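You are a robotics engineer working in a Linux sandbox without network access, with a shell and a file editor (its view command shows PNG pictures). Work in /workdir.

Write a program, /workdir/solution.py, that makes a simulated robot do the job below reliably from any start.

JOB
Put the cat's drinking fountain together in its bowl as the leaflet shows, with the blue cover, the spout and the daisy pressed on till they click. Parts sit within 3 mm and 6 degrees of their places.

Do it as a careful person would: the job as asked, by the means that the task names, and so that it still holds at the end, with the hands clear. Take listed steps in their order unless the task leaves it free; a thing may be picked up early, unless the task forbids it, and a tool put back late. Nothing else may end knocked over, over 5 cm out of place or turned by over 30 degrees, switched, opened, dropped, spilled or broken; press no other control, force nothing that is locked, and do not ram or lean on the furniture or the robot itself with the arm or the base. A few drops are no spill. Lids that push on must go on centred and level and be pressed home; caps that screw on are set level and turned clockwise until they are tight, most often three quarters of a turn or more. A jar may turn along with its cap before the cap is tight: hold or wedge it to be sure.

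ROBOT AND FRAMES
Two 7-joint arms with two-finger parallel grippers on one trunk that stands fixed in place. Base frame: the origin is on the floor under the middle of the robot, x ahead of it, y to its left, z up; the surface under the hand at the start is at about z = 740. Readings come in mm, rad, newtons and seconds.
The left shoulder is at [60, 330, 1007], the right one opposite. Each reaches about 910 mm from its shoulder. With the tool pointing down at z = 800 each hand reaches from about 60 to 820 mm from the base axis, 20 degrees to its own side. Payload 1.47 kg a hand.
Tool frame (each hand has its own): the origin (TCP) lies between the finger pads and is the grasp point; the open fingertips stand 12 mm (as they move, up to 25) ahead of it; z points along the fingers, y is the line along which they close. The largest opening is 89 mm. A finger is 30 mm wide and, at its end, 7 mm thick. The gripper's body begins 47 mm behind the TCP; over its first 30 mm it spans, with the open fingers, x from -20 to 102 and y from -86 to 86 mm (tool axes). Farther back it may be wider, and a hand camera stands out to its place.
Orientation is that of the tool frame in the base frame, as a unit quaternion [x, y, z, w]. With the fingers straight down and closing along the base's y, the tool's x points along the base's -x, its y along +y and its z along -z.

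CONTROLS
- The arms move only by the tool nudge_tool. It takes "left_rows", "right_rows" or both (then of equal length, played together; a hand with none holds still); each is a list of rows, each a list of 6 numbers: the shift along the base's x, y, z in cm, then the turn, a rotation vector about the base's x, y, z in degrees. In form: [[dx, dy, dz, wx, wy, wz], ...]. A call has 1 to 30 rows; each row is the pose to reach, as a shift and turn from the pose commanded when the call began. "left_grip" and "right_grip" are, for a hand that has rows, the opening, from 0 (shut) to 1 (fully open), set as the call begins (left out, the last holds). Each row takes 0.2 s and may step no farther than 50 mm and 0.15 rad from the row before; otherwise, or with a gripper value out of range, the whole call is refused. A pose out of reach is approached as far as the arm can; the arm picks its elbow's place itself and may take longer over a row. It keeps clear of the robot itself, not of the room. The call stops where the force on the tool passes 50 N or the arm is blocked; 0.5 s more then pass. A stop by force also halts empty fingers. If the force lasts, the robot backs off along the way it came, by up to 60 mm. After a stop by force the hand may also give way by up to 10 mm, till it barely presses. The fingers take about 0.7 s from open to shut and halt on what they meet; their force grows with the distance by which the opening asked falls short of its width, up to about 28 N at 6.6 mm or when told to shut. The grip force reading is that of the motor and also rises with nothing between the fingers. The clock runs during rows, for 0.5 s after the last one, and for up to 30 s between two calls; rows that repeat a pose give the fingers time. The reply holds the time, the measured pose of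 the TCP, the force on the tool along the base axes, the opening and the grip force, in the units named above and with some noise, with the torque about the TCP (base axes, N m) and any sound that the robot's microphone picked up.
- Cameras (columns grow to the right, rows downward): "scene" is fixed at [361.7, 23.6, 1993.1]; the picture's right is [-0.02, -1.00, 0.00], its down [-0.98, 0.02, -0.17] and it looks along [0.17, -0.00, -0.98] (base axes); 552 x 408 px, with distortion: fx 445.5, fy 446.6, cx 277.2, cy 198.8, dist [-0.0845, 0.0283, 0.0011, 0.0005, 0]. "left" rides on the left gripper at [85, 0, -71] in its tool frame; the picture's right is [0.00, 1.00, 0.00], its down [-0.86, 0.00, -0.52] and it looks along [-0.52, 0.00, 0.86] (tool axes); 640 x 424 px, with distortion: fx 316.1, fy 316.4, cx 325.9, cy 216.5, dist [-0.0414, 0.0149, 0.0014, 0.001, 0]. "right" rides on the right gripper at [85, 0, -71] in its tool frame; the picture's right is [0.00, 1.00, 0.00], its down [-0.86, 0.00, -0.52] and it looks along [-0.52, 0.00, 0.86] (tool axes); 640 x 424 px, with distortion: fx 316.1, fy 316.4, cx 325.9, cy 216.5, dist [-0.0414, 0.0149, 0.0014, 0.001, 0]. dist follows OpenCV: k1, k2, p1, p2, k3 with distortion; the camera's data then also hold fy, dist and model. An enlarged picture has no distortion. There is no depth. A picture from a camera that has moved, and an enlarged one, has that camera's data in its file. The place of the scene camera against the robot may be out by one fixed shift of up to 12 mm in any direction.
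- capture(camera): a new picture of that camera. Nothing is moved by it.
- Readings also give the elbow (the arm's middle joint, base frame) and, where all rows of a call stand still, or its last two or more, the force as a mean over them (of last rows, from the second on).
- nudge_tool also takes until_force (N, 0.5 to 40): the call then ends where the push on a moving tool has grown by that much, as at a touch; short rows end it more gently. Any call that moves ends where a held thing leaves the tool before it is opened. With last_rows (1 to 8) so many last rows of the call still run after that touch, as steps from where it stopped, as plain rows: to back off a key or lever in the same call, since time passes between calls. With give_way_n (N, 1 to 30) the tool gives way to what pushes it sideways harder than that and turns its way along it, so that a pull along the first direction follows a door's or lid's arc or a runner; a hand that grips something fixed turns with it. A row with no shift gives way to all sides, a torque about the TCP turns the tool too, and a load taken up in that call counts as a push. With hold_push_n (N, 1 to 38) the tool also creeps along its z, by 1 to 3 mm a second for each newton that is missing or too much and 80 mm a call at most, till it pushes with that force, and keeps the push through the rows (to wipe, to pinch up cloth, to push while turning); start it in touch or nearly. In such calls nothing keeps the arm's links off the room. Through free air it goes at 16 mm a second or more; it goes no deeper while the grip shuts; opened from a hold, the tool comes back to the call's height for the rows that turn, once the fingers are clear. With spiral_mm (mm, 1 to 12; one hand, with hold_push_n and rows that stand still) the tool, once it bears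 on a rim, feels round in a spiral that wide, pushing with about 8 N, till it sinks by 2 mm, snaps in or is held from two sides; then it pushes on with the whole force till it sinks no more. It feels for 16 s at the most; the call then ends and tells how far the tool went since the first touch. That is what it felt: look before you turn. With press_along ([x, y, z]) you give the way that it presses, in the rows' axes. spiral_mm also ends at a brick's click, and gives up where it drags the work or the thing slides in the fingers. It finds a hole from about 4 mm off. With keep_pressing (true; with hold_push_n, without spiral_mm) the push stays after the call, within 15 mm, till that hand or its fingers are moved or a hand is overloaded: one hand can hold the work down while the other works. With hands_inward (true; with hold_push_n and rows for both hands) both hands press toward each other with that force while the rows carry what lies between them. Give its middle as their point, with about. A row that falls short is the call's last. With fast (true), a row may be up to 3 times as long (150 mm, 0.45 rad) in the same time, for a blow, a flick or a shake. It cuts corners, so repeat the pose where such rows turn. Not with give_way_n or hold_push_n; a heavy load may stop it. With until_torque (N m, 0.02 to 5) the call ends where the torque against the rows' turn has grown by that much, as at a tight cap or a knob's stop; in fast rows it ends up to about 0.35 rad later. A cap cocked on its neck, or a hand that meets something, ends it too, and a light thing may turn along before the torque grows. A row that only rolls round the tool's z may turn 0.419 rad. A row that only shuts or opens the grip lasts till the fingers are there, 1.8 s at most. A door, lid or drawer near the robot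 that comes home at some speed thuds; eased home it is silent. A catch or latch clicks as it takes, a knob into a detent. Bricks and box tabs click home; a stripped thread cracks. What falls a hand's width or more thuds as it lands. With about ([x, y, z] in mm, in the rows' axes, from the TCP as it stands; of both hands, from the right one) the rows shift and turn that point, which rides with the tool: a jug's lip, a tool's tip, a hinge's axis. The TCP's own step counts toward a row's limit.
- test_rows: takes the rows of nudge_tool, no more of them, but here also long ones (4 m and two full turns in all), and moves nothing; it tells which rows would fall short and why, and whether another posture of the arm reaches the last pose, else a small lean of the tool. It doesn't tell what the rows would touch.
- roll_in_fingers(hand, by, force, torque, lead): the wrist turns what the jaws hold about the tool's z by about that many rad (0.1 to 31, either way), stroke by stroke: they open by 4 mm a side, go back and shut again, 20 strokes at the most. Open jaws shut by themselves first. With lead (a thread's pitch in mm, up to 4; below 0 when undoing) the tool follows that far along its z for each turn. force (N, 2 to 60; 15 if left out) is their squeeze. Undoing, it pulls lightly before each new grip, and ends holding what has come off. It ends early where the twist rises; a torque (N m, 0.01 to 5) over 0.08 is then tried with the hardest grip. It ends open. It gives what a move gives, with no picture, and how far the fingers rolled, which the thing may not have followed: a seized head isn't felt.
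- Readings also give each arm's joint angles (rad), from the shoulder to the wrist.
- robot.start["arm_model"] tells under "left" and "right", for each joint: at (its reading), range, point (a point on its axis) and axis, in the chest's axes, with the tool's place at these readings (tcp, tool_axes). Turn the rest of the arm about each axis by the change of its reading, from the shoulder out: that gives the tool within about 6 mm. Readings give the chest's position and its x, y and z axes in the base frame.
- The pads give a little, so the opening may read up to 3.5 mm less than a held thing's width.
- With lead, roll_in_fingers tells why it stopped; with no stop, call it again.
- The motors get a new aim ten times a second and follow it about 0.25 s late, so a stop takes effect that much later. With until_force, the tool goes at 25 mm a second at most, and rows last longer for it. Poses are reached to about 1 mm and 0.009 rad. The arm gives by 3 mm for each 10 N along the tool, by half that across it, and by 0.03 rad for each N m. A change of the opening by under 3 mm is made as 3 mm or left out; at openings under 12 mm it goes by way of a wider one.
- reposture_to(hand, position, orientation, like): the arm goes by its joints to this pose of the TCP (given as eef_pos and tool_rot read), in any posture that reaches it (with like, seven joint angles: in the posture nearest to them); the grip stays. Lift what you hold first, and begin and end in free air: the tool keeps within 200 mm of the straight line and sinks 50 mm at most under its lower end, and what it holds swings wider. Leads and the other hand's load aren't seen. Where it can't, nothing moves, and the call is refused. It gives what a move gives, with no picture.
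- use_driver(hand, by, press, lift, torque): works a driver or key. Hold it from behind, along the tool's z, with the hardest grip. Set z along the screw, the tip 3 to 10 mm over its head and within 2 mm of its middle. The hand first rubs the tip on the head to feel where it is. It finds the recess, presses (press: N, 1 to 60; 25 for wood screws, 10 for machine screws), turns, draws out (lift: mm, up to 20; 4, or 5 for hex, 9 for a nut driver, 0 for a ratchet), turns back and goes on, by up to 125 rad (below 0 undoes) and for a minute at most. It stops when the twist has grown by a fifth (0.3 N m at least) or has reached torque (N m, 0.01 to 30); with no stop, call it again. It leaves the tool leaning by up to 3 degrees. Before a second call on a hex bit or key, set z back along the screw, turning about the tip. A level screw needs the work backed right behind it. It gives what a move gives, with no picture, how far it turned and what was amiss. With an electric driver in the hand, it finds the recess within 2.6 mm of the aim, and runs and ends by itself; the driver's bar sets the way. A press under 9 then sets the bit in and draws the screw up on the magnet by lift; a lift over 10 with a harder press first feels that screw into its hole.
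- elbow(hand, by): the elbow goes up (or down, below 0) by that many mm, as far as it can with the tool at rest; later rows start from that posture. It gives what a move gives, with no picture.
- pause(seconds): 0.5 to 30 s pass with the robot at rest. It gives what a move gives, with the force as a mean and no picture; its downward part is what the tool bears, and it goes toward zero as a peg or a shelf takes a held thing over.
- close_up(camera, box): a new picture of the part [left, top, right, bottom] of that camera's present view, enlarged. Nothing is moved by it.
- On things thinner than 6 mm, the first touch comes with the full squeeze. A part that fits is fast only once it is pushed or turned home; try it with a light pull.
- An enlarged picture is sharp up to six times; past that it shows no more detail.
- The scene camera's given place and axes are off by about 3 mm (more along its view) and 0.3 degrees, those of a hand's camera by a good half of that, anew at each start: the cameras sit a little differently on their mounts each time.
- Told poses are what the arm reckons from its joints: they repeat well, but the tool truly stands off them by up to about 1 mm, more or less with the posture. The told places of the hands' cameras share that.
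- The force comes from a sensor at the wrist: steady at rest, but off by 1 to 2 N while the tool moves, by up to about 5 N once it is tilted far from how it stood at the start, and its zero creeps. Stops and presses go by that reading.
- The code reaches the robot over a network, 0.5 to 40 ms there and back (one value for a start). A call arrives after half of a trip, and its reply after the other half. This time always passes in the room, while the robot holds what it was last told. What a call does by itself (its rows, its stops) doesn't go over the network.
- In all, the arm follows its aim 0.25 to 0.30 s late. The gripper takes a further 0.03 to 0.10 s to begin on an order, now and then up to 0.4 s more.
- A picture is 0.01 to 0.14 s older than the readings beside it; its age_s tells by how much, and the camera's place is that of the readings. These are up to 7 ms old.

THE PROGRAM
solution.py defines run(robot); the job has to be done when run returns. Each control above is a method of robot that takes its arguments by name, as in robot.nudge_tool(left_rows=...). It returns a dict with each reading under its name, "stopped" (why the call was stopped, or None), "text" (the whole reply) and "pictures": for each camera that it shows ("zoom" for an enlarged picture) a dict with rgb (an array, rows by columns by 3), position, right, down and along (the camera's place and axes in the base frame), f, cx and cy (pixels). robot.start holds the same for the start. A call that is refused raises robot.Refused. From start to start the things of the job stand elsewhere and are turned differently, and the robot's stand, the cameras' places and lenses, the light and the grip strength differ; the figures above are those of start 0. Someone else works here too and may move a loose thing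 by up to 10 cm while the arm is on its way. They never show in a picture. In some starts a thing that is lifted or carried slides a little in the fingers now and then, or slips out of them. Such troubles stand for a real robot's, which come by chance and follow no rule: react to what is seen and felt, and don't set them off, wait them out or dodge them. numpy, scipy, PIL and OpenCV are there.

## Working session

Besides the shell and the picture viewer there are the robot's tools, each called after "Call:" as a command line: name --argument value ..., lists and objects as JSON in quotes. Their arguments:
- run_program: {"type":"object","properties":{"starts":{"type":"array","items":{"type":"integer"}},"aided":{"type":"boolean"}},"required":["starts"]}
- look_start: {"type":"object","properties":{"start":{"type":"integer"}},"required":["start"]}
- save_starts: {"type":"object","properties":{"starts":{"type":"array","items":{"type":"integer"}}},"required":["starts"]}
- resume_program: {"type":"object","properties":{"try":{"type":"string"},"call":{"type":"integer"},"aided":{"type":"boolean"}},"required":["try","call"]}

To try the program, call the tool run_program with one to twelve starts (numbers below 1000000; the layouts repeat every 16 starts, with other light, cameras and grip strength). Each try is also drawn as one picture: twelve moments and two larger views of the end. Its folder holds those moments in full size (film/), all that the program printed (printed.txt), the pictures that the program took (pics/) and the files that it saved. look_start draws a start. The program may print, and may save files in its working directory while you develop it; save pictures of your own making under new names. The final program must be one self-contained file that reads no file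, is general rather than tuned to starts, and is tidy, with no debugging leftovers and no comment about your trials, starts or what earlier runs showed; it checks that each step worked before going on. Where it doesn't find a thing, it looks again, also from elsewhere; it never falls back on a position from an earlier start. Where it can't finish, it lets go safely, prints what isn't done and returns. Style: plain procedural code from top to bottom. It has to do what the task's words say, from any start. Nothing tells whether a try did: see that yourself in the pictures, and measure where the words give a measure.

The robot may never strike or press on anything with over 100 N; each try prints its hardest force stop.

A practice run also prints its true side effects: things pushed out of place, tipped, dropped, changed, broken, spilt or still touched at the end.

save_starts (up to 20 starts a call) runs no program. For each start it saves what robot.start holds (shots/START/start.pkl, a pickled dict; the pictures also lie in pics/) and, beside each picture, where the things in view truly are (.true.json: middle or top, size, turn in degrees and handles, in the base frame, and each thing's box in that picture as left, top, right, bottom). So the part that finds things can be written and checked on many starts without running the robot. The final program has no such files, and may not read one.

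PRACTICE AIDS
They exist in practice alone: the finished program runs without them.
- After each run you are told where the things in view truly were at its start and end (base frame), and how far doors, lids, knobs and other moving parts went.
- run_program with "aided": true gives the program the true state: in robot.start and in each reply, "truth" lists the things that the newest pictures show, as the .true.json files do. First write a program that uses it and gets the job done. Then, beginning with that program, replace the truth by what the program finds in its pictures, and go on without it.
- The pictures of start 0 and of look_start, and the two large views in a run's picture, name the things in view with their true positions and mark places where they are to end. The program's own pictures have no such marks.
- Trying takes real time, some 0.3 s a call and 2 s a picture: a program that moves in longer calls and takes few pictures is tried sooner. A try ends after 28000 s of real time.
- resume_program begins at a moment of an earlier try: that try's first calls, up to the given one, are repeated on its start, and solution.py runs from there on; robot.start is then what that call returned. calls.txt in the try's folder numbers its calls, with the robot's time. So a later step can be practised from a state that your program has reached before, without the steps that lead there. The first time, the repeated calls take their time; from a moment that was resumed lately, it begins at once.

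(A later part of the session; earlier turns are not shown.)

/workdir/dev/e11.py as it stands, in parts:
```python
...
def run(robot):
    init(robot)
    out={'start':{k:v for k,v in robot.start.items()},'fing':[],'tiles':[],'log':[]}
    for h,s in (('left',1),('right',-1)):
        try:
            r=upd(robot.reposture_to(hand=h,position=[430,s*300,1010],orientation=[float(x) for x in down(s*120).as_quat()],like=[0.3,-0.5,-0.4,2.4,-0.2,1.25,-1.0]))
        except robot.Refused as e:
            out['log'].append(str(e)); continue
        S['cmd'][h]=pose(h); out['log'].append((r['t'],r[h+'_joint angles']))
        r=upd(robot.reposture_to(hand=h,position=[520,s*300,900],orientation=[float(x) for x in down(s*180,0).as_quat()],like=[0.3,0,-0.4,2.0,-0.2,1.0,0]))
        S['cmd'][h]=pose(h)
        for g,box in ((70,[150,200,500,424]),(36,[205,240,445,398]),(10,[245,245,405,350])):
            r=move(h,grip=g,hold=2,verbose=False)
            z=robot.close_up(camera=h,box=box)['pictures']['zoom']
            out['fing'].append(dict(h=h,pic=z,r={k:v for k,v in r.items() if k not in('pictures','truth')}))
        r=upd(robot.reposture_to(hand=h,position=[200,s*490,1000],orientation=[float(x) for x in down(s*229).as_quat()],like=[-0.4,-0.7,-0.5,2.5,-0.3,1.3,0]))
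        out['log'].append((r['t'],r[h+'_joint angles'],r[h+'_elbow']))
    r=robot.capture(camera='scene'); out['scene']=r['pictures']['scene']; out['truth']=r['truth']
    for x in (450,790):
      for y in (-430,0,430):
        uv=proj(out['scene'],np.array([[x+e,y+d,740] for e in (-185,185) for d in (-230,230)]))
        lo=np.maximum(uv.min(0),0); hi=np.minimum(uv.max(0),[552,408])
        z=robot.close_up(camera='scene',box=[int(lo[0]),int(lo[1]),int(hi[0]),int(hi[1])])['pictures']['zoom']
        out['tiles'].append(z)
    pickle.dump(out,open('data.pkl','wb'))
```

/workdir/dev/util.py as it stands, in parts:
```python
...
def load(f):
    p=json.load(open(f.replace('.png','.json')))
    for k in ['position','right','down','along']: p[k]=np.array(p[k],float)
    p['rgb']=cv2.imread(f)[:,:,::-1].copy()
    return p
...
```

Call:
run_program --starts '[13,19,22,31,42,55]' --aided true

```text
start 13: the program ran to its end; ended at 24 s after 25 calls; force stops 0; side effects: none; picture: runs/015_start13/film.png
truly, at the start (base frame, mm): cordless pump motor middle [388.0, 91.0, 756.0], turned -67.0 degrees; pump rotor middle [808.0, 3.0, 753.0], turned 138.0 degrees; foam ring middle [796.0, -140.0, 749.0], turned 32.0 degrees; filter tray middle [733.0, 253.0, 753.0], turned 176.0 degrees; carbon filter middle [558.0, 143.0, 752.0], turned -6.0 degrees; carbon filter middle [437.0, -350.0, 752.0], turned 7.0 degrees; drinking dish middle [693.0, -440.0, 748.0], turned 36.0 degrees; rotor cover middle [477.0, 4.0, 753.0], turned 48.0 degrees; riser spout middle [655.0, -224.0, 779.0], turned -77.0 degrees; plastic daisy middle [557.0, -249.0, 754.0], turned 40.0 degrees; fountain bowl middle [630.0, -100.0, 785.0], turned -90.0 degrees
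truly, at the end (base frame, mm): cordless pump motor middle [388.0, 91.0, 756.0], turned -67.0 degrees; pump rotor middle [808.0, 3.0, 753.0], turned 138.0 degrees; foam ring middle [796.0, -140.0, 749.0], turned 32.0 degrees; filter tray middle [733.0, 253.0, 753.0], turned 176.0 degrees; carbon filter middle [558.0, 143.0, 752.0], turned -6.0 degrees; carbon filter middle [437.0, -350.0, 752.0], turned 7.0 degrees; drinking dish middle [693.0, -440.0, 748.0], turned 36.0 degrees; rotor cover middle [477.0, 4.0, 753.0], turned 48.0 degrees; riser spout middle [655.0, -224.0, 779.0], turned -77.0 degrees; plastic daisy middle [557.0, -249.0, 754.0], turned 40.0 degrees

start 19: the program ran to its end; ended at 22 s after 25 calls; force stops 0; side effects: none; picture: runs/015_start19/film.png
truly, at the start (base frame, mm): cordless pump motor middle [724.0, 82.0, 756.0], turned 92.0 degrees; pump rotor middle [582.0, 83.0, 753.0], turned -11.0 degrees; foam ring middle [451.0, 98.0, 749.0], turned -78.0 degrees; filter tray middle [846.0, 248.0, 753.0], turned -95.0 degrees; carbon filter middle [498.0, 232.0, 752.0], turned 93.0 degrees; carbon filter middle [387.0, -248.0, 752.0], turned -104.0 degrees; drinking dish middle [740.0, -509.0, 748.0], turned 83.0 degrees; rotor cover middle [473.0, -122.0, 753.0], turned -15.0 degrees; riser spout middle [657.0, -228.0, 779.0], turned -115.0 degrees; plastic daisy middle [774.0, -64.0, 754.0], turned 112.0 degrees; fountain bowl middle [630.0, -100.0, 785.0], turned -90.0 degrees
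truly, at the end (base frame, mm): cordless pump motor middle [724.0, 82.0, 756.0], turned 92.0 degrees; pump rotor middle [582.0, 83.0, 753.0], turned -11.0 degrees; foam ring middle [451.0, 98.0, 749.0], turned -78.0 degrees; filter tray middle [846.0, 248.0, 753.0], turned -95.0 degrees; carbon filter middle [498.0, 232.0, 752.0], turned 93.0 degrees; carbon filter middle [387.0, -248.0, 752.0], turned -104.0 degrees; drinking dish middle [740.0, -509.0, 748.0], turned 83.0 degrees; rotor cover middle [473.0, -122.0, 753.0], turned -15.0 degrees; riser spout middle [657.0, -228.0, 779.0], turned -115.0 degrees; plastic daisy middle [774.0, -64.0, 754.0], turned 112.0 degrees

start 22: the program ran to its end; ended at 22 s after 25 calls; force stops 0; side effects: none; picture: runs/015_start22/film.png
truly, at the start (base frame, mm): cordless pump motor middle [721.0, 116.0, 756.0], turned 43.0 degrees; pump rotor middle [546.0, 85.0, 753.0], turned -147.0 degrees; foam ring middle [811.0, -45.0, 749.0], turned -117.0 degrees; filter tray middle [768.0, 337.0, 753.0], turned 115.0 degrees; carbon filter middle [433.0, -10.0, 752.0], turned 173.0 degrees; carbon filter middle [527.0, -347.0, 752.0], turned -28.0 degrees; drinking dish middle [745.0, -379.0, 748.0], turned 61.0 degrees; rotor cover middle [476.0, 342.0, 753.0], turned -38.0 degrees; riser spout middle [594.0, -195.0, 779.0], turned -65.0 degrees; plastic daisy middle [464.0, -206.0, 754.0], turned 109.0 degrees; fountain bowl middle [630.0, -50.0, 785.0], turned -90.0 degrees
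truly, at the end (base frame, mm): cordless pump motor middle [721.0, 116.0, 756.0], turned 43.0 degrees; pump rotor middle [546.0, 85.0, 753.0], turned -147.0 degrees; foam ring middle [811.0, -45.0, 749.0], turned -117.0 degrees; filter tray middle [768.0, 337.0, 753.0], turned 115.0 degrees; carbon filter middle [433.0, -10.0, 752.0], turned 173.0 degrees; carbon filter middle [527.0, -347.0, 752.0], turned -28.0 degrees; drinking dish middle [745.0, -379.0, 748.0], turned 61.0 degrees; rotor cover middle [476.0, 342.0, 753.0], turned -38.0 degrees; riser spout middle [594.0, -195.0, 779.0], turned -65.0 degrees; plastic daisy middle [464.0, -206.0, 754.0], turned 109.0 degrees

start 31: the program ran to its end; ended at 22 s after 25 calls; force stops 0; side effects: none; picture: runs/015_start31/film.png
truly, at the start (base frame, mm): cordless pump motor middle [523.0, 152.0, 756.0], turned -141.0 degrees; pump rotor middle [749.0, -143.0, 753.0], turned 159.0 degrees; foam ring middle [781.0, -38.0, 749.0], turned -107.0 degrees; filter tray middle [731.0, 337.0, 753.0], turned -160.0 degrees; carbon filter middle [458.0, 295.0, 752.0], turned 16.0 degrees; carbon filter middle [437.0, 5.0, 752.0], turned -174.0 degrees; drinking dish middle [696.0, -445.0, 748.0], turned 49.0 degrees; rotor cover middle [777.0, 83.0, 753.0], turned 71.0 degrees; riser spout middle [656.0, -188.0, 779.0], turned -103.0 degrees; plastic daisy middle [542.0, -232.0, 754.0], turned -24.0 degrees; fountain bowl middle [630.0, 0.0, 785.0], turned -90.0 degrees
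truly, at the end (base frame, mm): cordless pump motor middle [523.0, 152.0, 756.0], turned -141.0 degrees; pump rotor middle [749.0, -143.0, 753.0], turned 159.0 degrees; foam ring middle [781.0, -38.0, 749.0], turned -107.0 degrees; filter tray middle [731.0, 337.0, 753.0], turned -160.0 degrees; carbon filter middle [458.0, 295.0, 752.0], turned 16.0 degrees; carbon filter middle [437.0, 5.0, 752.0], turned -174.0 degrees; drinking dish middle [696.0, -445.0, 748.0], turned 49.0 degrees; rotor cover middle [777.0, 83.0, 753.0], turned 71.0 degrees; riser spout middle [656.0, -188.0, 779.0], turned -103.0 degrees; plastic daisy middle [542.0, -232.0, 754.0], turned -24.0 degrees

start 42: the program ran to its end; ended at 21 s after 25 calls; force stops 0; side effects: none; picture: runs/015_start42/film.png
truly, at the start (base frame, mm): cordless pump motor middle [364.0, 338.0, 756.0], turned 150.0 degrees; pump rotor middle [460.0, 135.0, 753.0], turned -130.0 degrees; foam ring middle [477.0, 46.0, 749.0], turned 62.0 degrees; filter tray middle [732.0, 398.0, 753.0], turned 36.0 degrees; carbon filter middle [512.0, 387.0, 752.0], turned 30.0 degrees; carbon filter middle [443.0, -281.0, 752.0], turned -170.0 degrees; drinking dish middle [695.0, -283.0, 748.0], turned -167.0 degrees; rotor cover middle [842.0, 82.0, 753.0], turned -58.0 degrees; riser spout middle [767.0, 3.0, 779.0], turned -96.0 degrees; plastic daisy middle [578.0, -86.0, 754.0], turned -166.0 degrees; fountain bowl middle [630.0, 100.0, 785.0], turned -90.0 degrees
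truly, at the end (base frame, mm): cordless pump motor middle [364.0, 338.0, 756.0], turned 150.0 degrees; pump rotor middle [460.0, 135.0, 753.0], turned -130.0 degrees; foam ring middle [477.0, 46.0, 749.0], turned 62.0 degrees; filter tray middle [732.0, 398.0, 753.0], turned 36.0 degrees; carbon filter middle [512.0, 387.0, 752.0], turned 30.0 degrees; carbon filter middle [443.0, -281.0, 752.0], turned -170.0 degrees; drinking dish middle [695.0, -283.0, 748.0], turned -167.0 degrees; rotor cover middle [842.0, 82.0, 753.0], turned -58.0 degrees; riser spout middle [767.0, 3.0, 779.0], turned -96.0 degrees; plastic daisy middle [578.0, -86.0, 754.0], turned -166.0 degrees

start 55: the program ran to its end; ended at 23 s after 25 calls; force stops 0; side effects: none; picture: runs/015_start55/film.png
truly, at the start (base frame, mm): cordless pump motor middle [439.0, -53.0, 756.0], turned 65.0 degrees; pump rotor middle [474.0, 113.0, 753.0], turned -163.0 degrees; foam ring middle [648.0, -221.0, 749.0], turned -171.0 degrees; filter tray middle [741.0, 196.0, 753.0], turned 0.0 degrees; carbon filter middle [512.0, 343.0, 752.0], turned -177.0 degrees; carbon filter middle [449.0, -173.0, 752.0], turned 69.0 degrees; drinking dish middle [751.0, -398.0, 748.0], turned -102.0 degrees; rotor cover middle [597.0, 248.0, 753.0], turned 172.0 degrees; riser spout middle [754.0, -62.0, 779.0], turned -67.0 degrees; plastic daisy middle [816.0, -75.0, 754.0], turned -10.0 degrees; fountain bowl middle [630.0, 0.0, 785.0], turned -90.0 degrees
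truly, at the end (base frame, mm): cordless pump motor middle [439.0, -53.0, 756.0], turned 65.0 degrees; pump rotor middle [474.0, 113.0, 753.0], turned -163.0 degrees; foam ring middle [648.0, -221.0, 749.0], turned -171.0 degrees; filter tray middle [741.0, 196.0, 753.0], turned 0.0 degrees; carbon filter middle [512.0, 343.0, 752.0], turned -177.0 degrees; carbon filter middle [449.0, -173.0, 752.0], turned 69.0 degrees; drinking dish middle [751.0, -398.0, 748.0], turned -102.0 degrees; rotor cover middle [597.0, 248.0, 753.0], turned 172.0 degrees; riser spout middle [754.0, -62.0, 779.0], turned -67.0 degrees; plastic daisy middle [816.0, -75.0, 754.0], turned -10.0 degrees
```

```bash
cd /workdir; python3 - <<'EOF'
import pickle,numpy as np,cv2,glob
for f in sorted(glob.glob('runs/015*/data.pkl')):
    d=pickle.load(open(f,'rb')); print(f,d['log'])
d=pickle.load(open('runs/015_start19/data.pkl','rb'))
ims=[cv2.resize(f['pic']['rgb'][:420,:,::-1],None,fx=1.5,fy=1.5,interpolation=cv2.INTER_CUBIC) for f in d['fing']]
b=np.vstack([np.hstack(ims[:2]),np.hstack([ims[2],ims[4]])])
b=(255*(b/255.)**0.6).astype(np.uint8)
cv2.imwrite('/tmp/m.png',b)
EOF
```

```text
runs/015_start13/data.pkl [(2.6, [0.384, -0.377, -0.264, 2.276, -0.103, 1.227, -0.871]), (11.0, [-0.49, -1.014, -0.246, 2.674, -0.208, 1.468, 0.253], [-142.0, 237.2, 1205.0]), (15.7, [0.379, -0.374, -0.258, 2.274, -0.101, 1.23, -0.876]), (23.7, [-0.492, -1.012, -0.244, 2.674, -0.206, 1.468, 0.255], [-141.0, -237.1, 1205.9])]
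runs/015_start19/data.pkl [(2.5, [0.41, -0.374, -0.288, 2.271, -0.108, 1.232, -0.866]), (10.8, [-0.487, -1.009, -0.248, 2.669, -0.208, 1.47, 0.253], [-141.0, 238.0, 1206.0]), (13.2, [0.398, -0.37, -0.279, 2.271, -0.105, 1.234, -0.876]), (21.5, [-0.49, -1.014, -0.246, 2.674, -0.206, 1.468, 0.251], [-142.0, -237.1, 1204.9])]
runs/015_start22/data.pkl [(2.7, [0.37, -0.37, -0.253, 2.272, -0.094, 1.23, -0.876]), (10.9, [-0.489, -1.018, -0.248, 2.674, -0.208, 1.47, 0.253], [-143.0, 237.0, 1204.2]), (13.4, [0.391, -0.37, -0.269, 2.271, -0.101, 1.232, -0.871]), (21.8, [-0.49, -1.012, -0.243, 2.672, -0.208, 1.47, 0.255], [-141.1, -237.1, 1206.0])]
runs/015_start31/data.pkl [(2.8, [0.384, -0.37, -0.265, 2.272, -0.099, 1.229, -0.878]), (10.8, [-0.489, -1.016, -0.244, 2.674, -0.211, 1.47, 0.255], [-142.1, 237.0, 1205.0]), (13.2, [0.398, -0.372, -0.279, 2.272, -0.101, 1.232, -0.874]), (21.4, [-0.492, -1.014, -0.244, 2.672, -0.206, 1.47, 0.253], [-142.2, -236.0, 1205.1])]
runs/015_start42/data.pkl [(2.4, [0.393, -0.37, -0.272, 2.269, -0.103, 1.236, -0.874]), (10.4, [-0.49, -1.012, -0.243, 2.672, -0.208, 1.471, 0.253], [-141.0, 236.9, 1206.0]), (12.9, [0.396, -0.375, -0.274, 2.274, -0.103, 1.229, -0.874]), (20.8, [-0.492, -1.016, -0.244, 2.676, -0.206, 1.468, 0.257], [-142.0, -236.0, 1205.1])]
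runs/015_start55/data.pkl [(2.5, [0.389, -0.372, -0.267, 2.272, -0.101, 1.229, -0.874]), (11.2, [-0.49, -1.016, -0.244, 2.674, -0.208, 1.471, 0.253], [-141.9, 237.0, 1205.0]), (13.7, [0.391, -0.372, -0.269, 2.272, -0.106, 1.23, -0.869]), (22.2, [-0.49, -1.014, -0.244, 2.672, -0.208, 1.471, 0.257], [-142.0, -236.9, 1205.1])]
```

View /tmp/m.png

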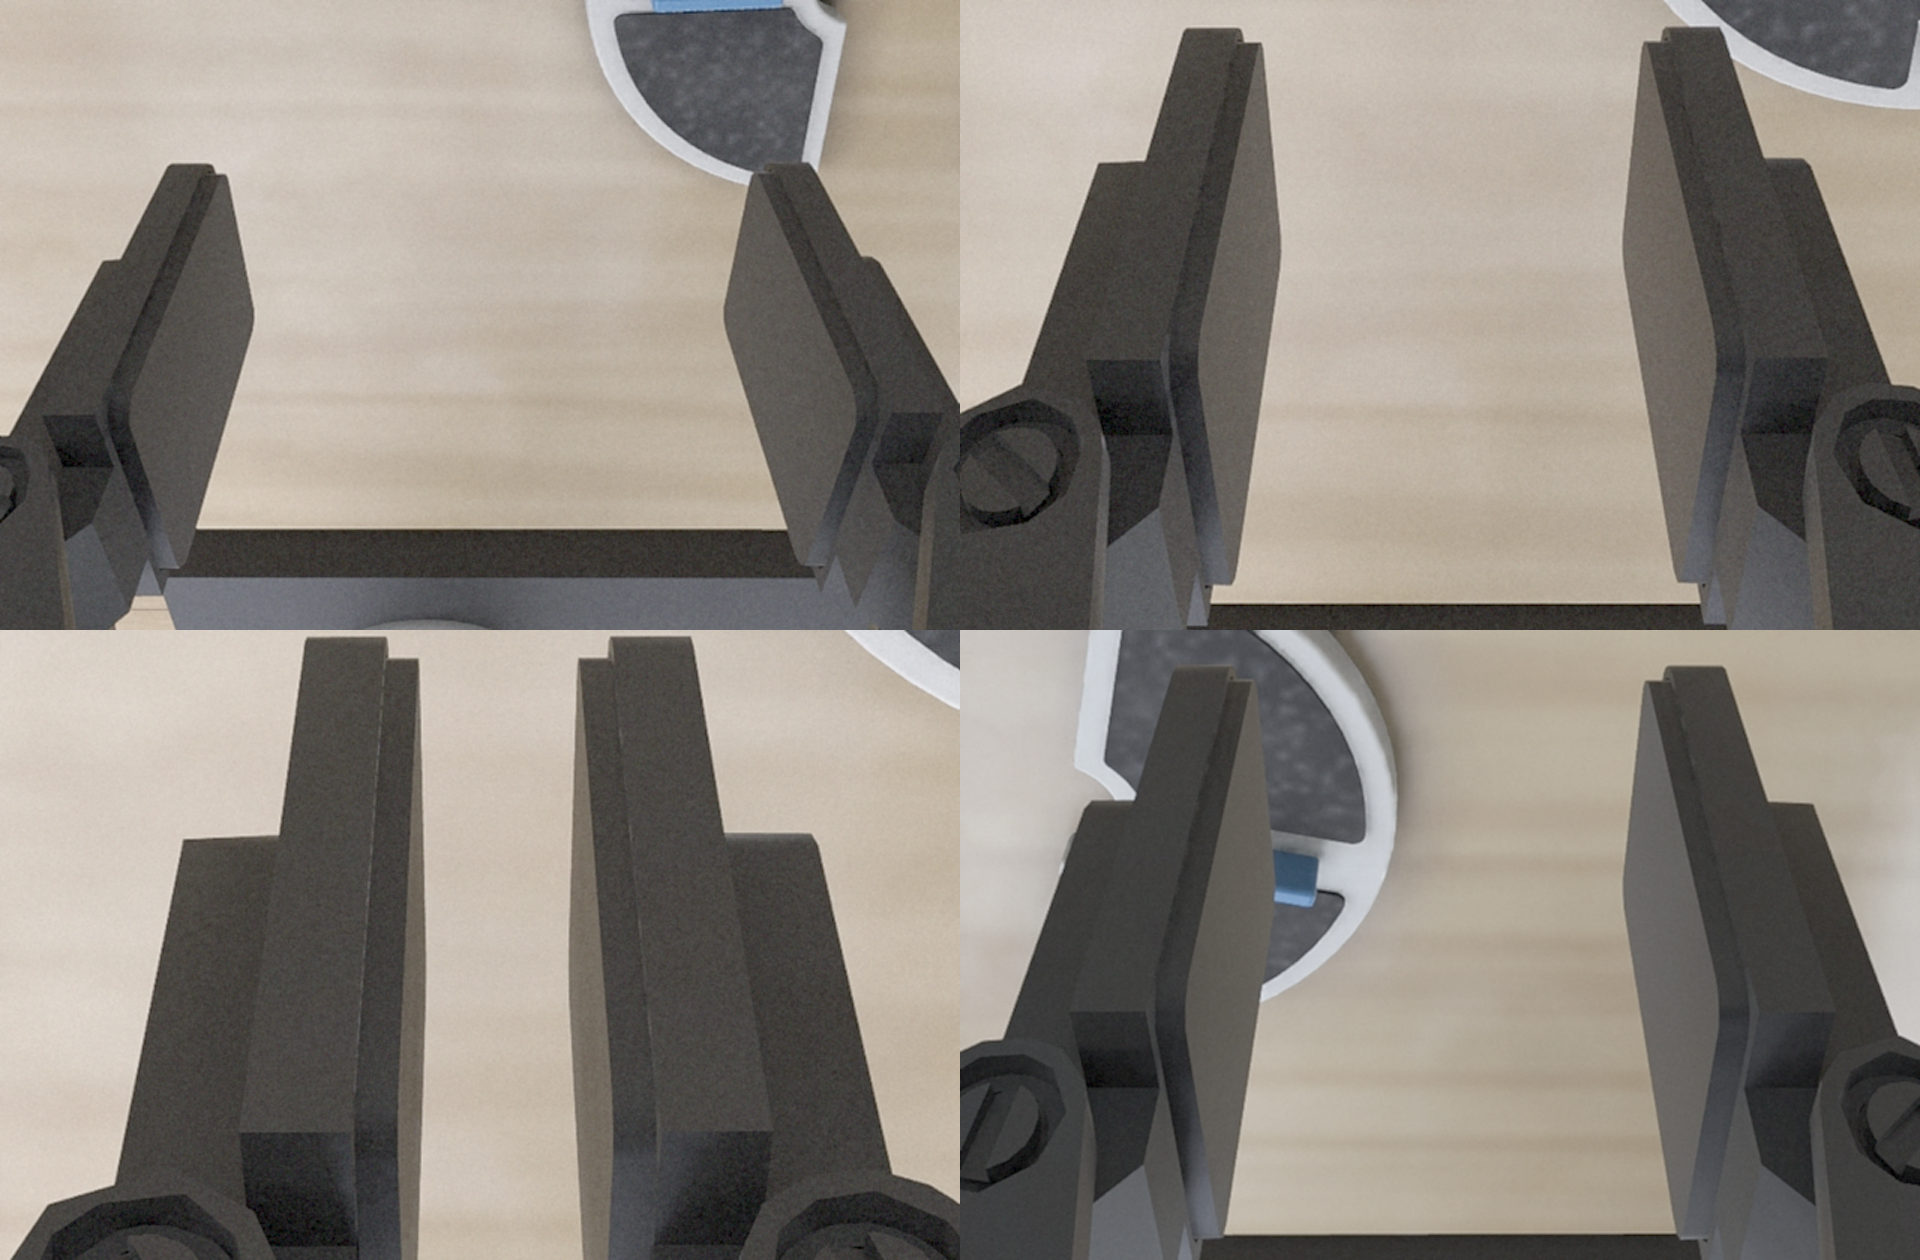

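```bash
mkdir -p /workdir/src; cd /workdir; cat > src/a_geometry.py <<'EOF'
"""Put the cat's drinking fountain together in its bowl, as the leaflet shows.

The scene camera finds the parts. A hand camera then measures each part on the
table, in the fingers and in its place by fitting a model of it to the edges in
the picture. Lengths are in mm and angles in degrees; a pose is a 4 x 4 matrix.
"""
import cv2
import numpy as np
from scipy.spatial.transform import Rotation

X, Y, Z = np.eye(3)


# ---------------------------------------------------------------- poses

def frame(position=(0, 0, 0), turn=(0, 0, 0)):
    """The pose with this position and this rotation vector."""
    pose = np.eye(4)
    pose[:3, :3] = Rotation.from_rotvec(np.radians(turn)).as_matrix()
    pose[:3, 3] = position
    return pose


def inverse(pose):
    return np.linalg.inv(pose)


def apply(pose, points):
    return np.asarray(points, float) @ pose[:3, :3].T + pose[:3, 3]


def shifted(pose, shift):
    return frame(shift) @ pose


def turned(pose, turn, about=None):
    """The pose turned by a rotation vector about a point, by default its origin."""
    about = pose[:3, 3] if about is None else about
    return frame(about, turn) @ frame(-about) @ pose


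def turn_between(first, second):
    return np.degrees(Rotation.from_matrix(second[:3, :3] @ first[:3, :3].T).as_rotvec())


def length(vectors):
    return np.linalg.norm(vectors, axis=-1)


def unit(vectors):
    return vectors / np.maximum(length(vectors), 1e-9)[..., None]


def heading(angle):
    return np.array([np.cos(np.radians(angle)), np.sin(np.radians(angle)), 0.0])


def bearing(vector):
    return np.degrees(np.arctan2(vector[1], vector[0]))


def wrap(angle, period=360):
    return (angle + period / 2) % period - period / 2


def upright_turn(axis):
    """The least rotation vector that brings the vertical onto this axis."""
    across = np.cross(Z, axis)
    return unit(across) * np.degrees(np.arctan2(length(across), axis[2]))


def lean(pose):
    """How far the pose's z axis is from pointing up."""
    return np.degrees(np.arccos(np.clip(pose[2, 2], -1, 1)))


def grid(first, second, reach, step):
    """Shifts along two axes, up to reach either way."""
    count = int(round(reach / step))
    a, b = np.mgrid[-count:count + 1, -count:count + 1].reshape(2, -1) * float(step)
    return a[:, None] * first + b[:, None] * second


# ---------------------------------------------------------------- shapes
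# A solid is a box cut to a ring: [x0, x1, y0, y1, z0, z1, r0, r1] about an upright
# axis at [x, y], turned by a yaw, with a colour. An edge point is [place, direction,
# radius]: with a radius it is the middle of a rounded edge, seen by its outline.

WOOD, DARK, LIGHT, BLUE, YELLOW = range(5)
FAR = 1e4


def tube(colour, r0, r1, z0, z1, at=(0, 0), x0=-FAR):
    return [max(x0, -r1), r1, -r1, r1, z0, z1, r0, r1, *at, 0, colour]


def box(colour, x0, x1, y0, y1, z0, z1, yaw=0):
    return [x0, x1, y0, y1, z0, z1, 0, FAR, 0, 0, yaw, colour]


def edge(points, directions, radius):
    points, directions = np.broadcast_arrays(points, directions)
    return np.vstack([np.c_[points, directions, np.full(len(points), r)]
                      for r in {radius, -radius}])


def line(start, end, radius=0, step=1.0):
    start, end = np.array(start, float), np.array(end, float)
    count = max(2, int(length(end - start) / step))
    share = (np.arange(count)[:, None] + 0.5) / count
    return edge(start + share * (end - start), unit(end - start), radius)


def circle(r, z, radius=0, arc=(0, 360), at=(0, 0)):
    count = max(4, int((arc[1] - arc[0]) * np.sqrt(r + radius) / 18))
    angle = np.radians(arc[0] + (arc[1] - arc[0]) * (np.arange(count) + 0.5) / count)
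    cos, sin, zero = np.cos(angle), np.sin(angle), np.zeros(count)
    return edge(np.c_[at[0] + r * cos, at[1] + r * sin, zero + z], np.c_[-sin, cos, zero], radius)


def wall(r, z0, z1):
    return line((0, 0, z0), (0, 0, z1), r)


def copies(edges, count, first=0):
    """The edges repeated evenly round the z axis."""
    edges = np.vstack(edges)
    turns = [frame(turn=Z * (first + 360 * k / count)) for k in range(count)]
    return np.vstack([np.c_[apply(t, edges[:, :3]), apply(t, edges[:, 3:6]), edges[:, 6]]
                      for t in turns])


def mirrored(edges):
    """The edges and their mirror image in the x-z plane."""
    edges = np.vstack(edges)
    return np.vstack([edges, edges * [1, -1, 1, 1, -1, 1, 1]])


def shape(solids, edges=(np.zeros((0, 7)),), **facts):
    return dict(solids=np.array(solids, float), edges=np.vstack(edges), **facts)


def in_solids(solids, points):
    """The coordinates of points in each solid's own frame, as solids by points."""
    cos, sin = np.cos(np.radians(solids[:, 10:11])), np.sin(np.radians(solids[:, 10:11]))
    x, y = points[:, 0] - solids[:, 8:9], points[:, 1] - solids[:, 9:10]
    return x * cos + y * sin, y * cos - x * sin, points[:, 2] + 0 * cos


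def clearance(model, pose, points):
    """How far each point is from the model; below zero inside it."""
    solids = model["solids"]
    x, y, z = in_solids(solids, apply(inverse(pose), points))
    x0, x1, y0, y1, z0, z1, r0, r1 = solids[:, :8].T[:, :, None]
    r = np.hypot(x, y)
    hole = np.where(r0 > 0, r0 - r, -FAR)
    return np.max([x0 - x, x - x1, y0 - y, y - y1, z0 - z, z - z1, r - r1, hole], 0).min(0)


def first_hits(model, pose, eye, points, grow=0.0):
    """For each solid and point, the share of the way from the eye where the solid is met."""
    solids, back = model["solids"], inverse(pose)
    origin = in_solids(solids, apply(back, [eye]))
    way = [p - o + 1e-7 for p, o in zip(in_solids(solids, apply(back, points)), origin)]
    enter, leave = 0.0, np.inf
    for k in range(3):
        a = (solids[:, 2 * k, None] - grow - origin[k]) / way[k]
        b = (solids[:, 2 * k + 1, None] + grow - origin[k]) / way[k]
        enter, leave = np.maximum(enter, np.minimum(a, b)), np.minimum(leave, np.maximum(a, b))
    square = way[0] ** 2 + way[1] ** 2
    nearest = -(origin[0] * way[0] + origin[1] * way[1]) / square
    miss = (origin[0] + nearest * way[0]) ** 2 + (origin[1] + nearest * way[1]) ** 2
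    bore = np.where(solids[:, 6:7] > 0, np.maximum(solids[:, 6:7] - grow, 0), 0)
    outer = np.sqrt(np.maximum((solids[:, 7:8] + grow) ** 2 - miss, 0) / square)
    inner = np.sqrt(np.maximum(bore ** 2 - miss, 0) / square)
    enter, leave = np.maximum(enter, nearest - outer), np.minimum(leave, nearest + outer)
    enter = np.where(np.abs(enter - nearest) < inner, nearest + inner, enter)
    return np.where(enter < leave, enter, np.inf)


def unhidden(eye, points, things, grow):
    """Which points the eye sees past all things, each a model and its pose."""
    free = np.ones(len(points), bool)
    for model, pose in things:
        free &= first_hits(model, pose, eye, points, grow).min(0) >= 1
    return free
EOF
cat > src/c_vision.py <<'EOF'


# ---------------------------------------------------------------- measuring in pictures

def camera_pose(data):
    pose = frame(data["position"])
    pose[:3, :3] = Rotation.from_matrix(
        np.array([data["right"], data["down"], data["along"]]).T).as_matrix()
    return pose


def as_picture(data, pose):
    return dict(rgb=np.float32(data["rgb"]), pose=pose, f=data["f"],
                middle=np.array([data["cx"], data["cy"]]))


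def project(picture, points):
    seen = (points - picture["pose"][:3, 3]) @ picture["pose"][:3, :3]
    return seen[..., :2] / np.maximum(seen[..., 2:], 1) * picture["f"] + picture["middle"]


def pixels_per_mm(picture, point):
    return picture["f"] / max((point - picture["pose"][:3, 3]) @ picture["pose"][:3, 2], 30)


def within(picture, pixels, border=0):
    size = np.array(picture["rgb"].shape[1::-1])
    return np.all((pixels >= border) & (pixels <= size - 1 - border), -1)


def sample(image, pixels):
    """The image's values at pixels given as rows by columns by two."""
    return cv2.remap(image, np.float32(pixels), None, cv2.INTER_LINEAR,
                     borderMode=cv2.BORDER_REPLICATE)


def outline(picture, model, pose, others=()):
    """The points of the model's edges that the camera sees, and the way across each."""
    eye, edges = picture["pose"][:3, 3], model["edges"]
    points, along, radius = apply(pose, edges[:, :3]), edges[:, 3:6] @ pose[:3, :3].T, edges[:, 6:]
    side = np.cross(along, eye - points)
    share = np.clip(radius / np.maximum(length(side), 1e-6)[:, None], -1, 1)
    side = unit(side)
    points = points + radius * (side * np.sqrt(1 - share ** 2) + np.cross(side, along) * share)
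    pixels = project(picture, points)
    ahead = project(picture, points + along) - pixels
    keep = (within(picture, pixels, 4) & (np.abs(share[:, 0]) < 1)
            & (length(ahead) > 0.3 * pixels_per_mm(picture, pose[:3, 3]))
            & unhidden(eye, points, [(model, pose)], -0.2) & unhidden(eye, points, others, 1.2))
    return points[keep], unit(ahead[keep])[:, ::-1] * [1, -1]


def contrast(slope, level):
    """Edge strength from 0 to 1, for a slope in grey values per pixel at this brightness."""
    square = (slope / (0.9 + 0.012 * level)) ** 2
    return square / (square + 1)


def edge_field(picture, blur):
    """Per pixel, how clear an edge is there, as a vector at twice the angle of its normal."""
    smooth = cv2.GaussianBlur(picture["rgb"], (0, 0), 1.5)
    dx, dy = (cv2.Sobel(smooth, -1, 1 - k, k, scale=0.125) for k in (0, 1))
    double = np.dstack([(dx * dx - dy * dy).mean(2), (2 * dx * dy).mean(2)])
    field = unit(double) * contrast(np.sqrt(length(double)), smooth.mean(2))[..., None]
    return cv2.GaussianBlur(np.float32(field), (0, 0), blur) * max(1, 0.5 * blur)


def search_edges(picture, model, poses, shifts, step, others=()):
    """Of these poses, each with all shifts, the one whose edges agree best with the picture."""
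    field = edge_field(picture, max(0.7, 0.5 * step * pixels_per_mm(picture, poses[0][:3, 3])))
    best, most = poses[0], 0
    for pose in poses:
        points, across = outline(picture, model, pose, others)
        if len(points) >= 15:
            some = np.linspace(0, len(points) - 1, min(len(points), 300)).astype(int)
            a, b = across[some].T
            pixels = project(picture, points[some] + shifts[:, None])
            agree = (sample(field, pixels) * np.c_[a * a - b * b, 2 * a * b]).sum(-1)
            scores = (np.minimum(agree, 1) * within(picture, pixels)).mean(1)
            if scores.max() > most:
                best, most = shifted(pose, shifts[scores.argmax()]), scores.max()
    return best


def nearest_edges(picture, pixels, across, reach):
    """How many pixels across from each of these an edge lies, and how clear it is."""
    steps = np.arange(-int(reach) - 3, int(reach) + 4)
    rays = pixels[:, None] + steps[:, None] * across[:, None]
    along = across[:, None, ::-1] * [1, -1]
    smooth = cv2.GaussianBlur(picture["rgb"], (0, 0), 1.0)
    profile = np.mean([sample(smooth, rays + k * along) for k in (-2, 0, 2)], 0)
    slope = length(profile[:, 2:] - profile[:, :-2]) / (2 * np.sqrt(3))
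    before, here, after = slope[:, :-2], slope[:, 1:-1], slope[:, 2:]
    clear = contrast(here, profile[:, 2:-2].mean(2)) * (here >= before) * (here > after)
    best = (clear * here ** 0.3 * np.exp(-(steps[2:-2] / reach) ** 2)).argmax(1)
    pick = np.arange(len(best)), best
    between = (after - before)[pick] / np.maximum(2 * (2 * here - before - after)[pick], 1e-6)
    return steps[2:-2][best] + np.clip(between, -0.5, 0.5), clear[pick]


def fit(picture, model, pose, doubt, others=(), expected=None, axes=np.eye(3), reach=1.5):
    """Move the pose till the model's edges lie on the picture's.

    Doubt tells how far it may be from the expected pose, along and about these axes.
    Returns the pose and the share of the model's visible edges that were found.
    """
    expected = pose if expected is None else expected
    stiffness, share = np.diag(1 / np.square(doubt)), 0.0
    for narrowing in (1, 0.7, 0.5, 0.35, 0.25, 0.25):
        points, across = outline(picture, model, pose, others)
        if len(points) < 15:
            return pose, 0.0
        scale = pixels_per_mm(picture, points.mean(0))
        window = max(2.5, reach * narrowing * scale)
        pixels = project(picture, points)
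        offsets, clear = nearest_edges(picture, pixels, across, window)
        moves = [a + 0 * points for a in axes.T]
        moves += [np.cross(np.radians(a), points - pose[:3, 3]) for a in axes.T]
        effect = np.array([((project(picture, points + m / 10) - pixels) * across).sum(1) * 10
                           for m in moves]).T
        strayed = np.r_[(pose - expected)[:3, 3] @ axes, turn_between(expected, pose) @ axes]
        noise, change = 0.3 + 0.08 * scale, np.zeros(6)
        for softness in (1, 0.6, 0.4, 0.3):
            misfit = (offsets - effect @ change) / max(noise, softness * window)
            weight = clear / (1 + misfit ** 2) ** 2 * min(1, 40 / len(points)) / noise ** 2
            change = np.linalg.solve(effect.T * weight @ effect + stiffness,
                                     effect.T * weight @ offsets - stiffness @ strayed)
        pose = shifted(turned(pose, axes @ change[3:]), axes @ change[:3])
        share = np.mean((clear > 0.5) & (np.abs(offsets - effect @ change) < 0.8 + 0.2 * scale))
    return pose, share
EOF
cat > dev/lib.py <<'EOF'
import glob,pickle,json,sys,os
_s=''.join(open(f).read() for f in sorted(glob.glob('/workdir/src/[a-z]_*.py')))
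open('/tmp/_all.py','w').write(_s)
exec(compile(_s,'/tmp/_all.py','exec'))
np.set_printoptions(precision=2,suppress=True,linewidth=200)
NOM=np.eye(4); NOM[:3,:3]=Rotation.from_matrix(np.array([[0,1,0],[-0.8561,0,-0.5169],[-0.5169,0,0.8561]]).T).as_matrix(); NOM[:3,3]=[85,0,-71]
def overlay(pic,items,gamma=0.7,s=1.5):
    im=cv2.resize(np.uint8(255*(np.clip(pic['rgb'][:,:,::-1],0,255)/255.)**gamma),None,fx=s,fy=s,interpolation=cv2.INTER_CUBIC)
    for k,it in enumerate(items):
        P,a=outline(pic,*it)
        for u in (project(pic,P)+0.5)*s-0.5:
            cv2.circle(im,(int(round(u[0]*16)),int(round(u[1]*16))),14,[(0,0,255),(0,255,0),(0,255,255),(255,0,255)][k%4],-1,cv2.LINE_AA,4)
    return im
def sheet(ims,cols,path='/tmp/m.png',w=None):
    if w: ims=[cv2.resize(i,(w,int(i.shape[0]*w/i.shape[1])),interpolation=cv2.INTER_AREA) for i in ims]
    H=max(i.shape[0] for i in ims); W=max(i.shape[1] for i in ims)
    out=np.zeros((H*((len(ims)+cols-1)//cols),W*cols,3),np.uint8)
    for k,i in enumerate(ims): out[k//cols*H:k//cols*H+i.shape[0],k%cols*W:k%cols*W+i.shape[1]]=i
    cv2.imwrite(path,out)
def label(im,t):
    cv2.putText(im,t,(4,22),0,0.7,(0,0,0),4); cv2.putText(im,t,(4,22),0,0.7,(255,255,255),1); return im
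def bundle(views,make,par,free,iters=6,win=(1.0,0.7,0.5,0.4,0.3,0.3),psig=2.0):
    """views: dict(pic,key,pose(expected),doubt,others,arg); par: dict; refines par and one pose per key"""
    par=dict(par); p0=dict(par); keys=list(dict.fromkeys(v['key'] for v in views))
    cur={v['key']:v.get('init',v['pose']).copy() for v in views}; n=len(free); N=n+6*len(keys)
    def pts(m,pose,pic):
        eye,edges=pic['pose'][:3,3],m['edges']
        points,along,radius=apply(pose,edges[:,:3]),edges[:,3:6]@pose[:3,:3].T,edges[:,6:]
        side=np.cross(along,eye-points); share=np.clip(radius/np.maximum(length(side),1e-6)[:,None],-1,1); side=unit(side)
        return points+radius*(side*np.sqrt(1-share**2)+np.cross(side,along)*share)
    for w in win:
        H=np.zeros((N,N)); g=np.zeros(N); tot=[]
        for v in views:
            pic=v['pic']; pose=cur[v['key']]; m=make(par,v.get('arg')); k=n+6*keys.index(v['key'])
            P,ac=outline(pic,m,pose,v.get('others',()))
            if len(P)<10: continue
            A=pts(m,pose,pic); idx=np.array([np.argmin(length(A-p)) for p in P])
            sc=pixels_per_mm(pic,P.mean(0)); px=project(pic,P); W=max(2.5,w*sc)
            off,cl=nearest_edges(pic,px,ac,W)
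            E=np.zeros((len(P),N)); ax=v.get('axes',np.eye(3))
            for j,name in enumerate(free):
                for e in (1e-3,-1e-3):
                    m2=make({**par,name:par[name]+e},v.get('arg'))
                    if len(m2['edges'])==len(m['edges']):
                        d=pts(m2,pose,pic)[idx]-P
                        if np.abs(d).max()<0.1: E[:,j]=((project(pic,P+d)-px)*ac).sum(1)/e; break
            for j,mv in enumerate([a+0*P for a in ax.T]+[np.cross(np.radians(a),P-pose[:3,3]) for a in ax.T]):
                E[:,k+j]=((project(pic,P+mv/10)-px)*ac).sum(1)*10
            nz=0.3+0.05*sc; wt=cl/(1+(off/max(nz,0.5*W))**2)**2*min(1,100/len(P))/nz**2
            H+=E.T*wt@E; g+=E.T*wt@off; tot.append(np.mean((cl>0.5)&(np.abs(off)<0.8+0.1*sc)))
        done=set()
        for v in views:
            if v['key'] in done: continue
            done.add(v['key']); k=n+6*keys.index(v['key']); pose=cur[v['key']]; ax=v.get('axes',np.eye(3))
            st=1/np.square(v['doubt']); H[k:k+6,k:k+6]+=np.diag(st); g[k:k+6]-=st*np.r_[(pose-v['pose'])[:3,3]@ax,turn_between(v['pose'],pose)@ax]
        for j,name in enumerate(free): H[j,j]+=1/psig**2; g[j]-=(par[name]-p0[name])/psig**2
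        d=np.linalg.solve(H,g)
        for j,name in enumerate(free): par[name]+=d[j]
        done=set()
        for v in views:
            if v['key'] in done: continue
            done.add(v['key']); k=n+6*keys.index(v['key']); ax=v.get('axes',np.eye(3)); cur[v['key']]=shifted(turned(cur[v['key']],ax@d[k+3:k+6]),ax@d[k:k+3])
    sd=np.sqrt(np.diag(np.linalg.inv(H)))
    print(' '.join(f'{name}={par[name]:.2f}({sd[j]:.2f})' for j,name in enumerate(free)),'share',np.round(np.mean(tot),2))
    return par,cur
EOF
cat > dev/t_fing.py <<'EOF'
exec(open('/workdir/dev/lib.py').read())
def make(p,gap):
    g=gap/2+p['g0']; tip=25.3-(p['L']-np.sqrt(p['L']**2-((gap-p['gc'])/2)**2))
    e=[line((p['w']-p['r'],g+2.5,tip-p['r']),(p['w']-p['r'],g+6.3,tip-p['r']),p['r'],0.3),
       line((p['w'],g+p['t'],tip-3),(p['w'],g+p['t'],tip-12)),
       line((p['w2'],g+p['t2'],tip-p['s']-3),(p['w2'],g+p['t2'],tip-30)),
       line((-11,g,tip-p['d']),(11,g,tip-p['d'])),
       line((-p['pw'],g,tip-5),(-p['pw'],g,tip-30)),
       line((p['pw']-p['r2'],g+0.3,tip-p['d']-p['r2']),(p['pw']-p['r2'],g+1.5,tip-p['d']-p['r2']),p['r2'],0.3),
       line((p['pw'],g,tip-5),(p['pw'],g,tip-30)),
       line((p['w'],g+3,tip-p['b']),(p['w'],g+8,tip-p['b']),0,0.5),
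       line((p['w2'],g+8,tip-p['s']),(p['w2'],g+10,tip-p['s']),0,0.5)]
    return shape([box(DARK,-13,13,g+1,g+6,-15,tip-2),box(DARK,-13,13,-g-6,-g-1,-15,tip-2)],[mirrored(e)])
par=dict(g0=0,L=51,gc=20,w=16,r=3,t=7,w2=16,t2=12,s=14,d=1,pw=15,r2=3,b=36)
if __name__=='__main__':
    views=[]
    for f in sorted(glob.glob('/workdir/runs/015*/data.pkl')):
        d=pickle.load(open(f,'rb'))
        for x in d['fing']:
            h=x['h']; pic=as_picture(x['pic'],NOM)
            views.append(dict(pic=pic,key=(f,h),pose=np.eye(4),doubt=[1.7,1.7,1.7,.2,.2,.2],arg=x['r'][h+'_finger_gap']))
    for v in views[1::3]:
        m=make(par,v['arg']); T=search_edges(v['pic'],m,[np.eye(4)],grid(X,Y,5,0.5),0.5); T,q=fit(v['pic'],m,T,v['doubt'],expected=np.eye(4))
        print(T[:3,3],q)
        for u in views:
            if u['key']==v['key']: u['init']=T
    sheet([overlay(v['pic'],[(make(par,v['arg']),v['init'])]) for v in views[6:9]+views[10:11]],2)
EOF
python3 dev/t_fing.py
```

```text
[ 0.99  1.95 -2.33] 0.768
[ 0.66  0.98 -3.05] 0.768
[-0.37  0.79 -0.16] 0.768
[ 0.44  0.47 -2.62] 0.764
[-0.56 -0.47 -3.17] 0.768
[-2.92  0.65  1.4 ] 0.768
[-1.4  -2.43 -2.1 ] 0.768
[ 3.58 -0.71 -3.89] 0.768
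[-1.87  1.82 -2.57] 0.764
[ 1.16  0.56 -2.38] 0.484
[ 1.27 -0.04 -1.7 ] 0.768
[-0.68  1.54 -0.84] 0.768
```

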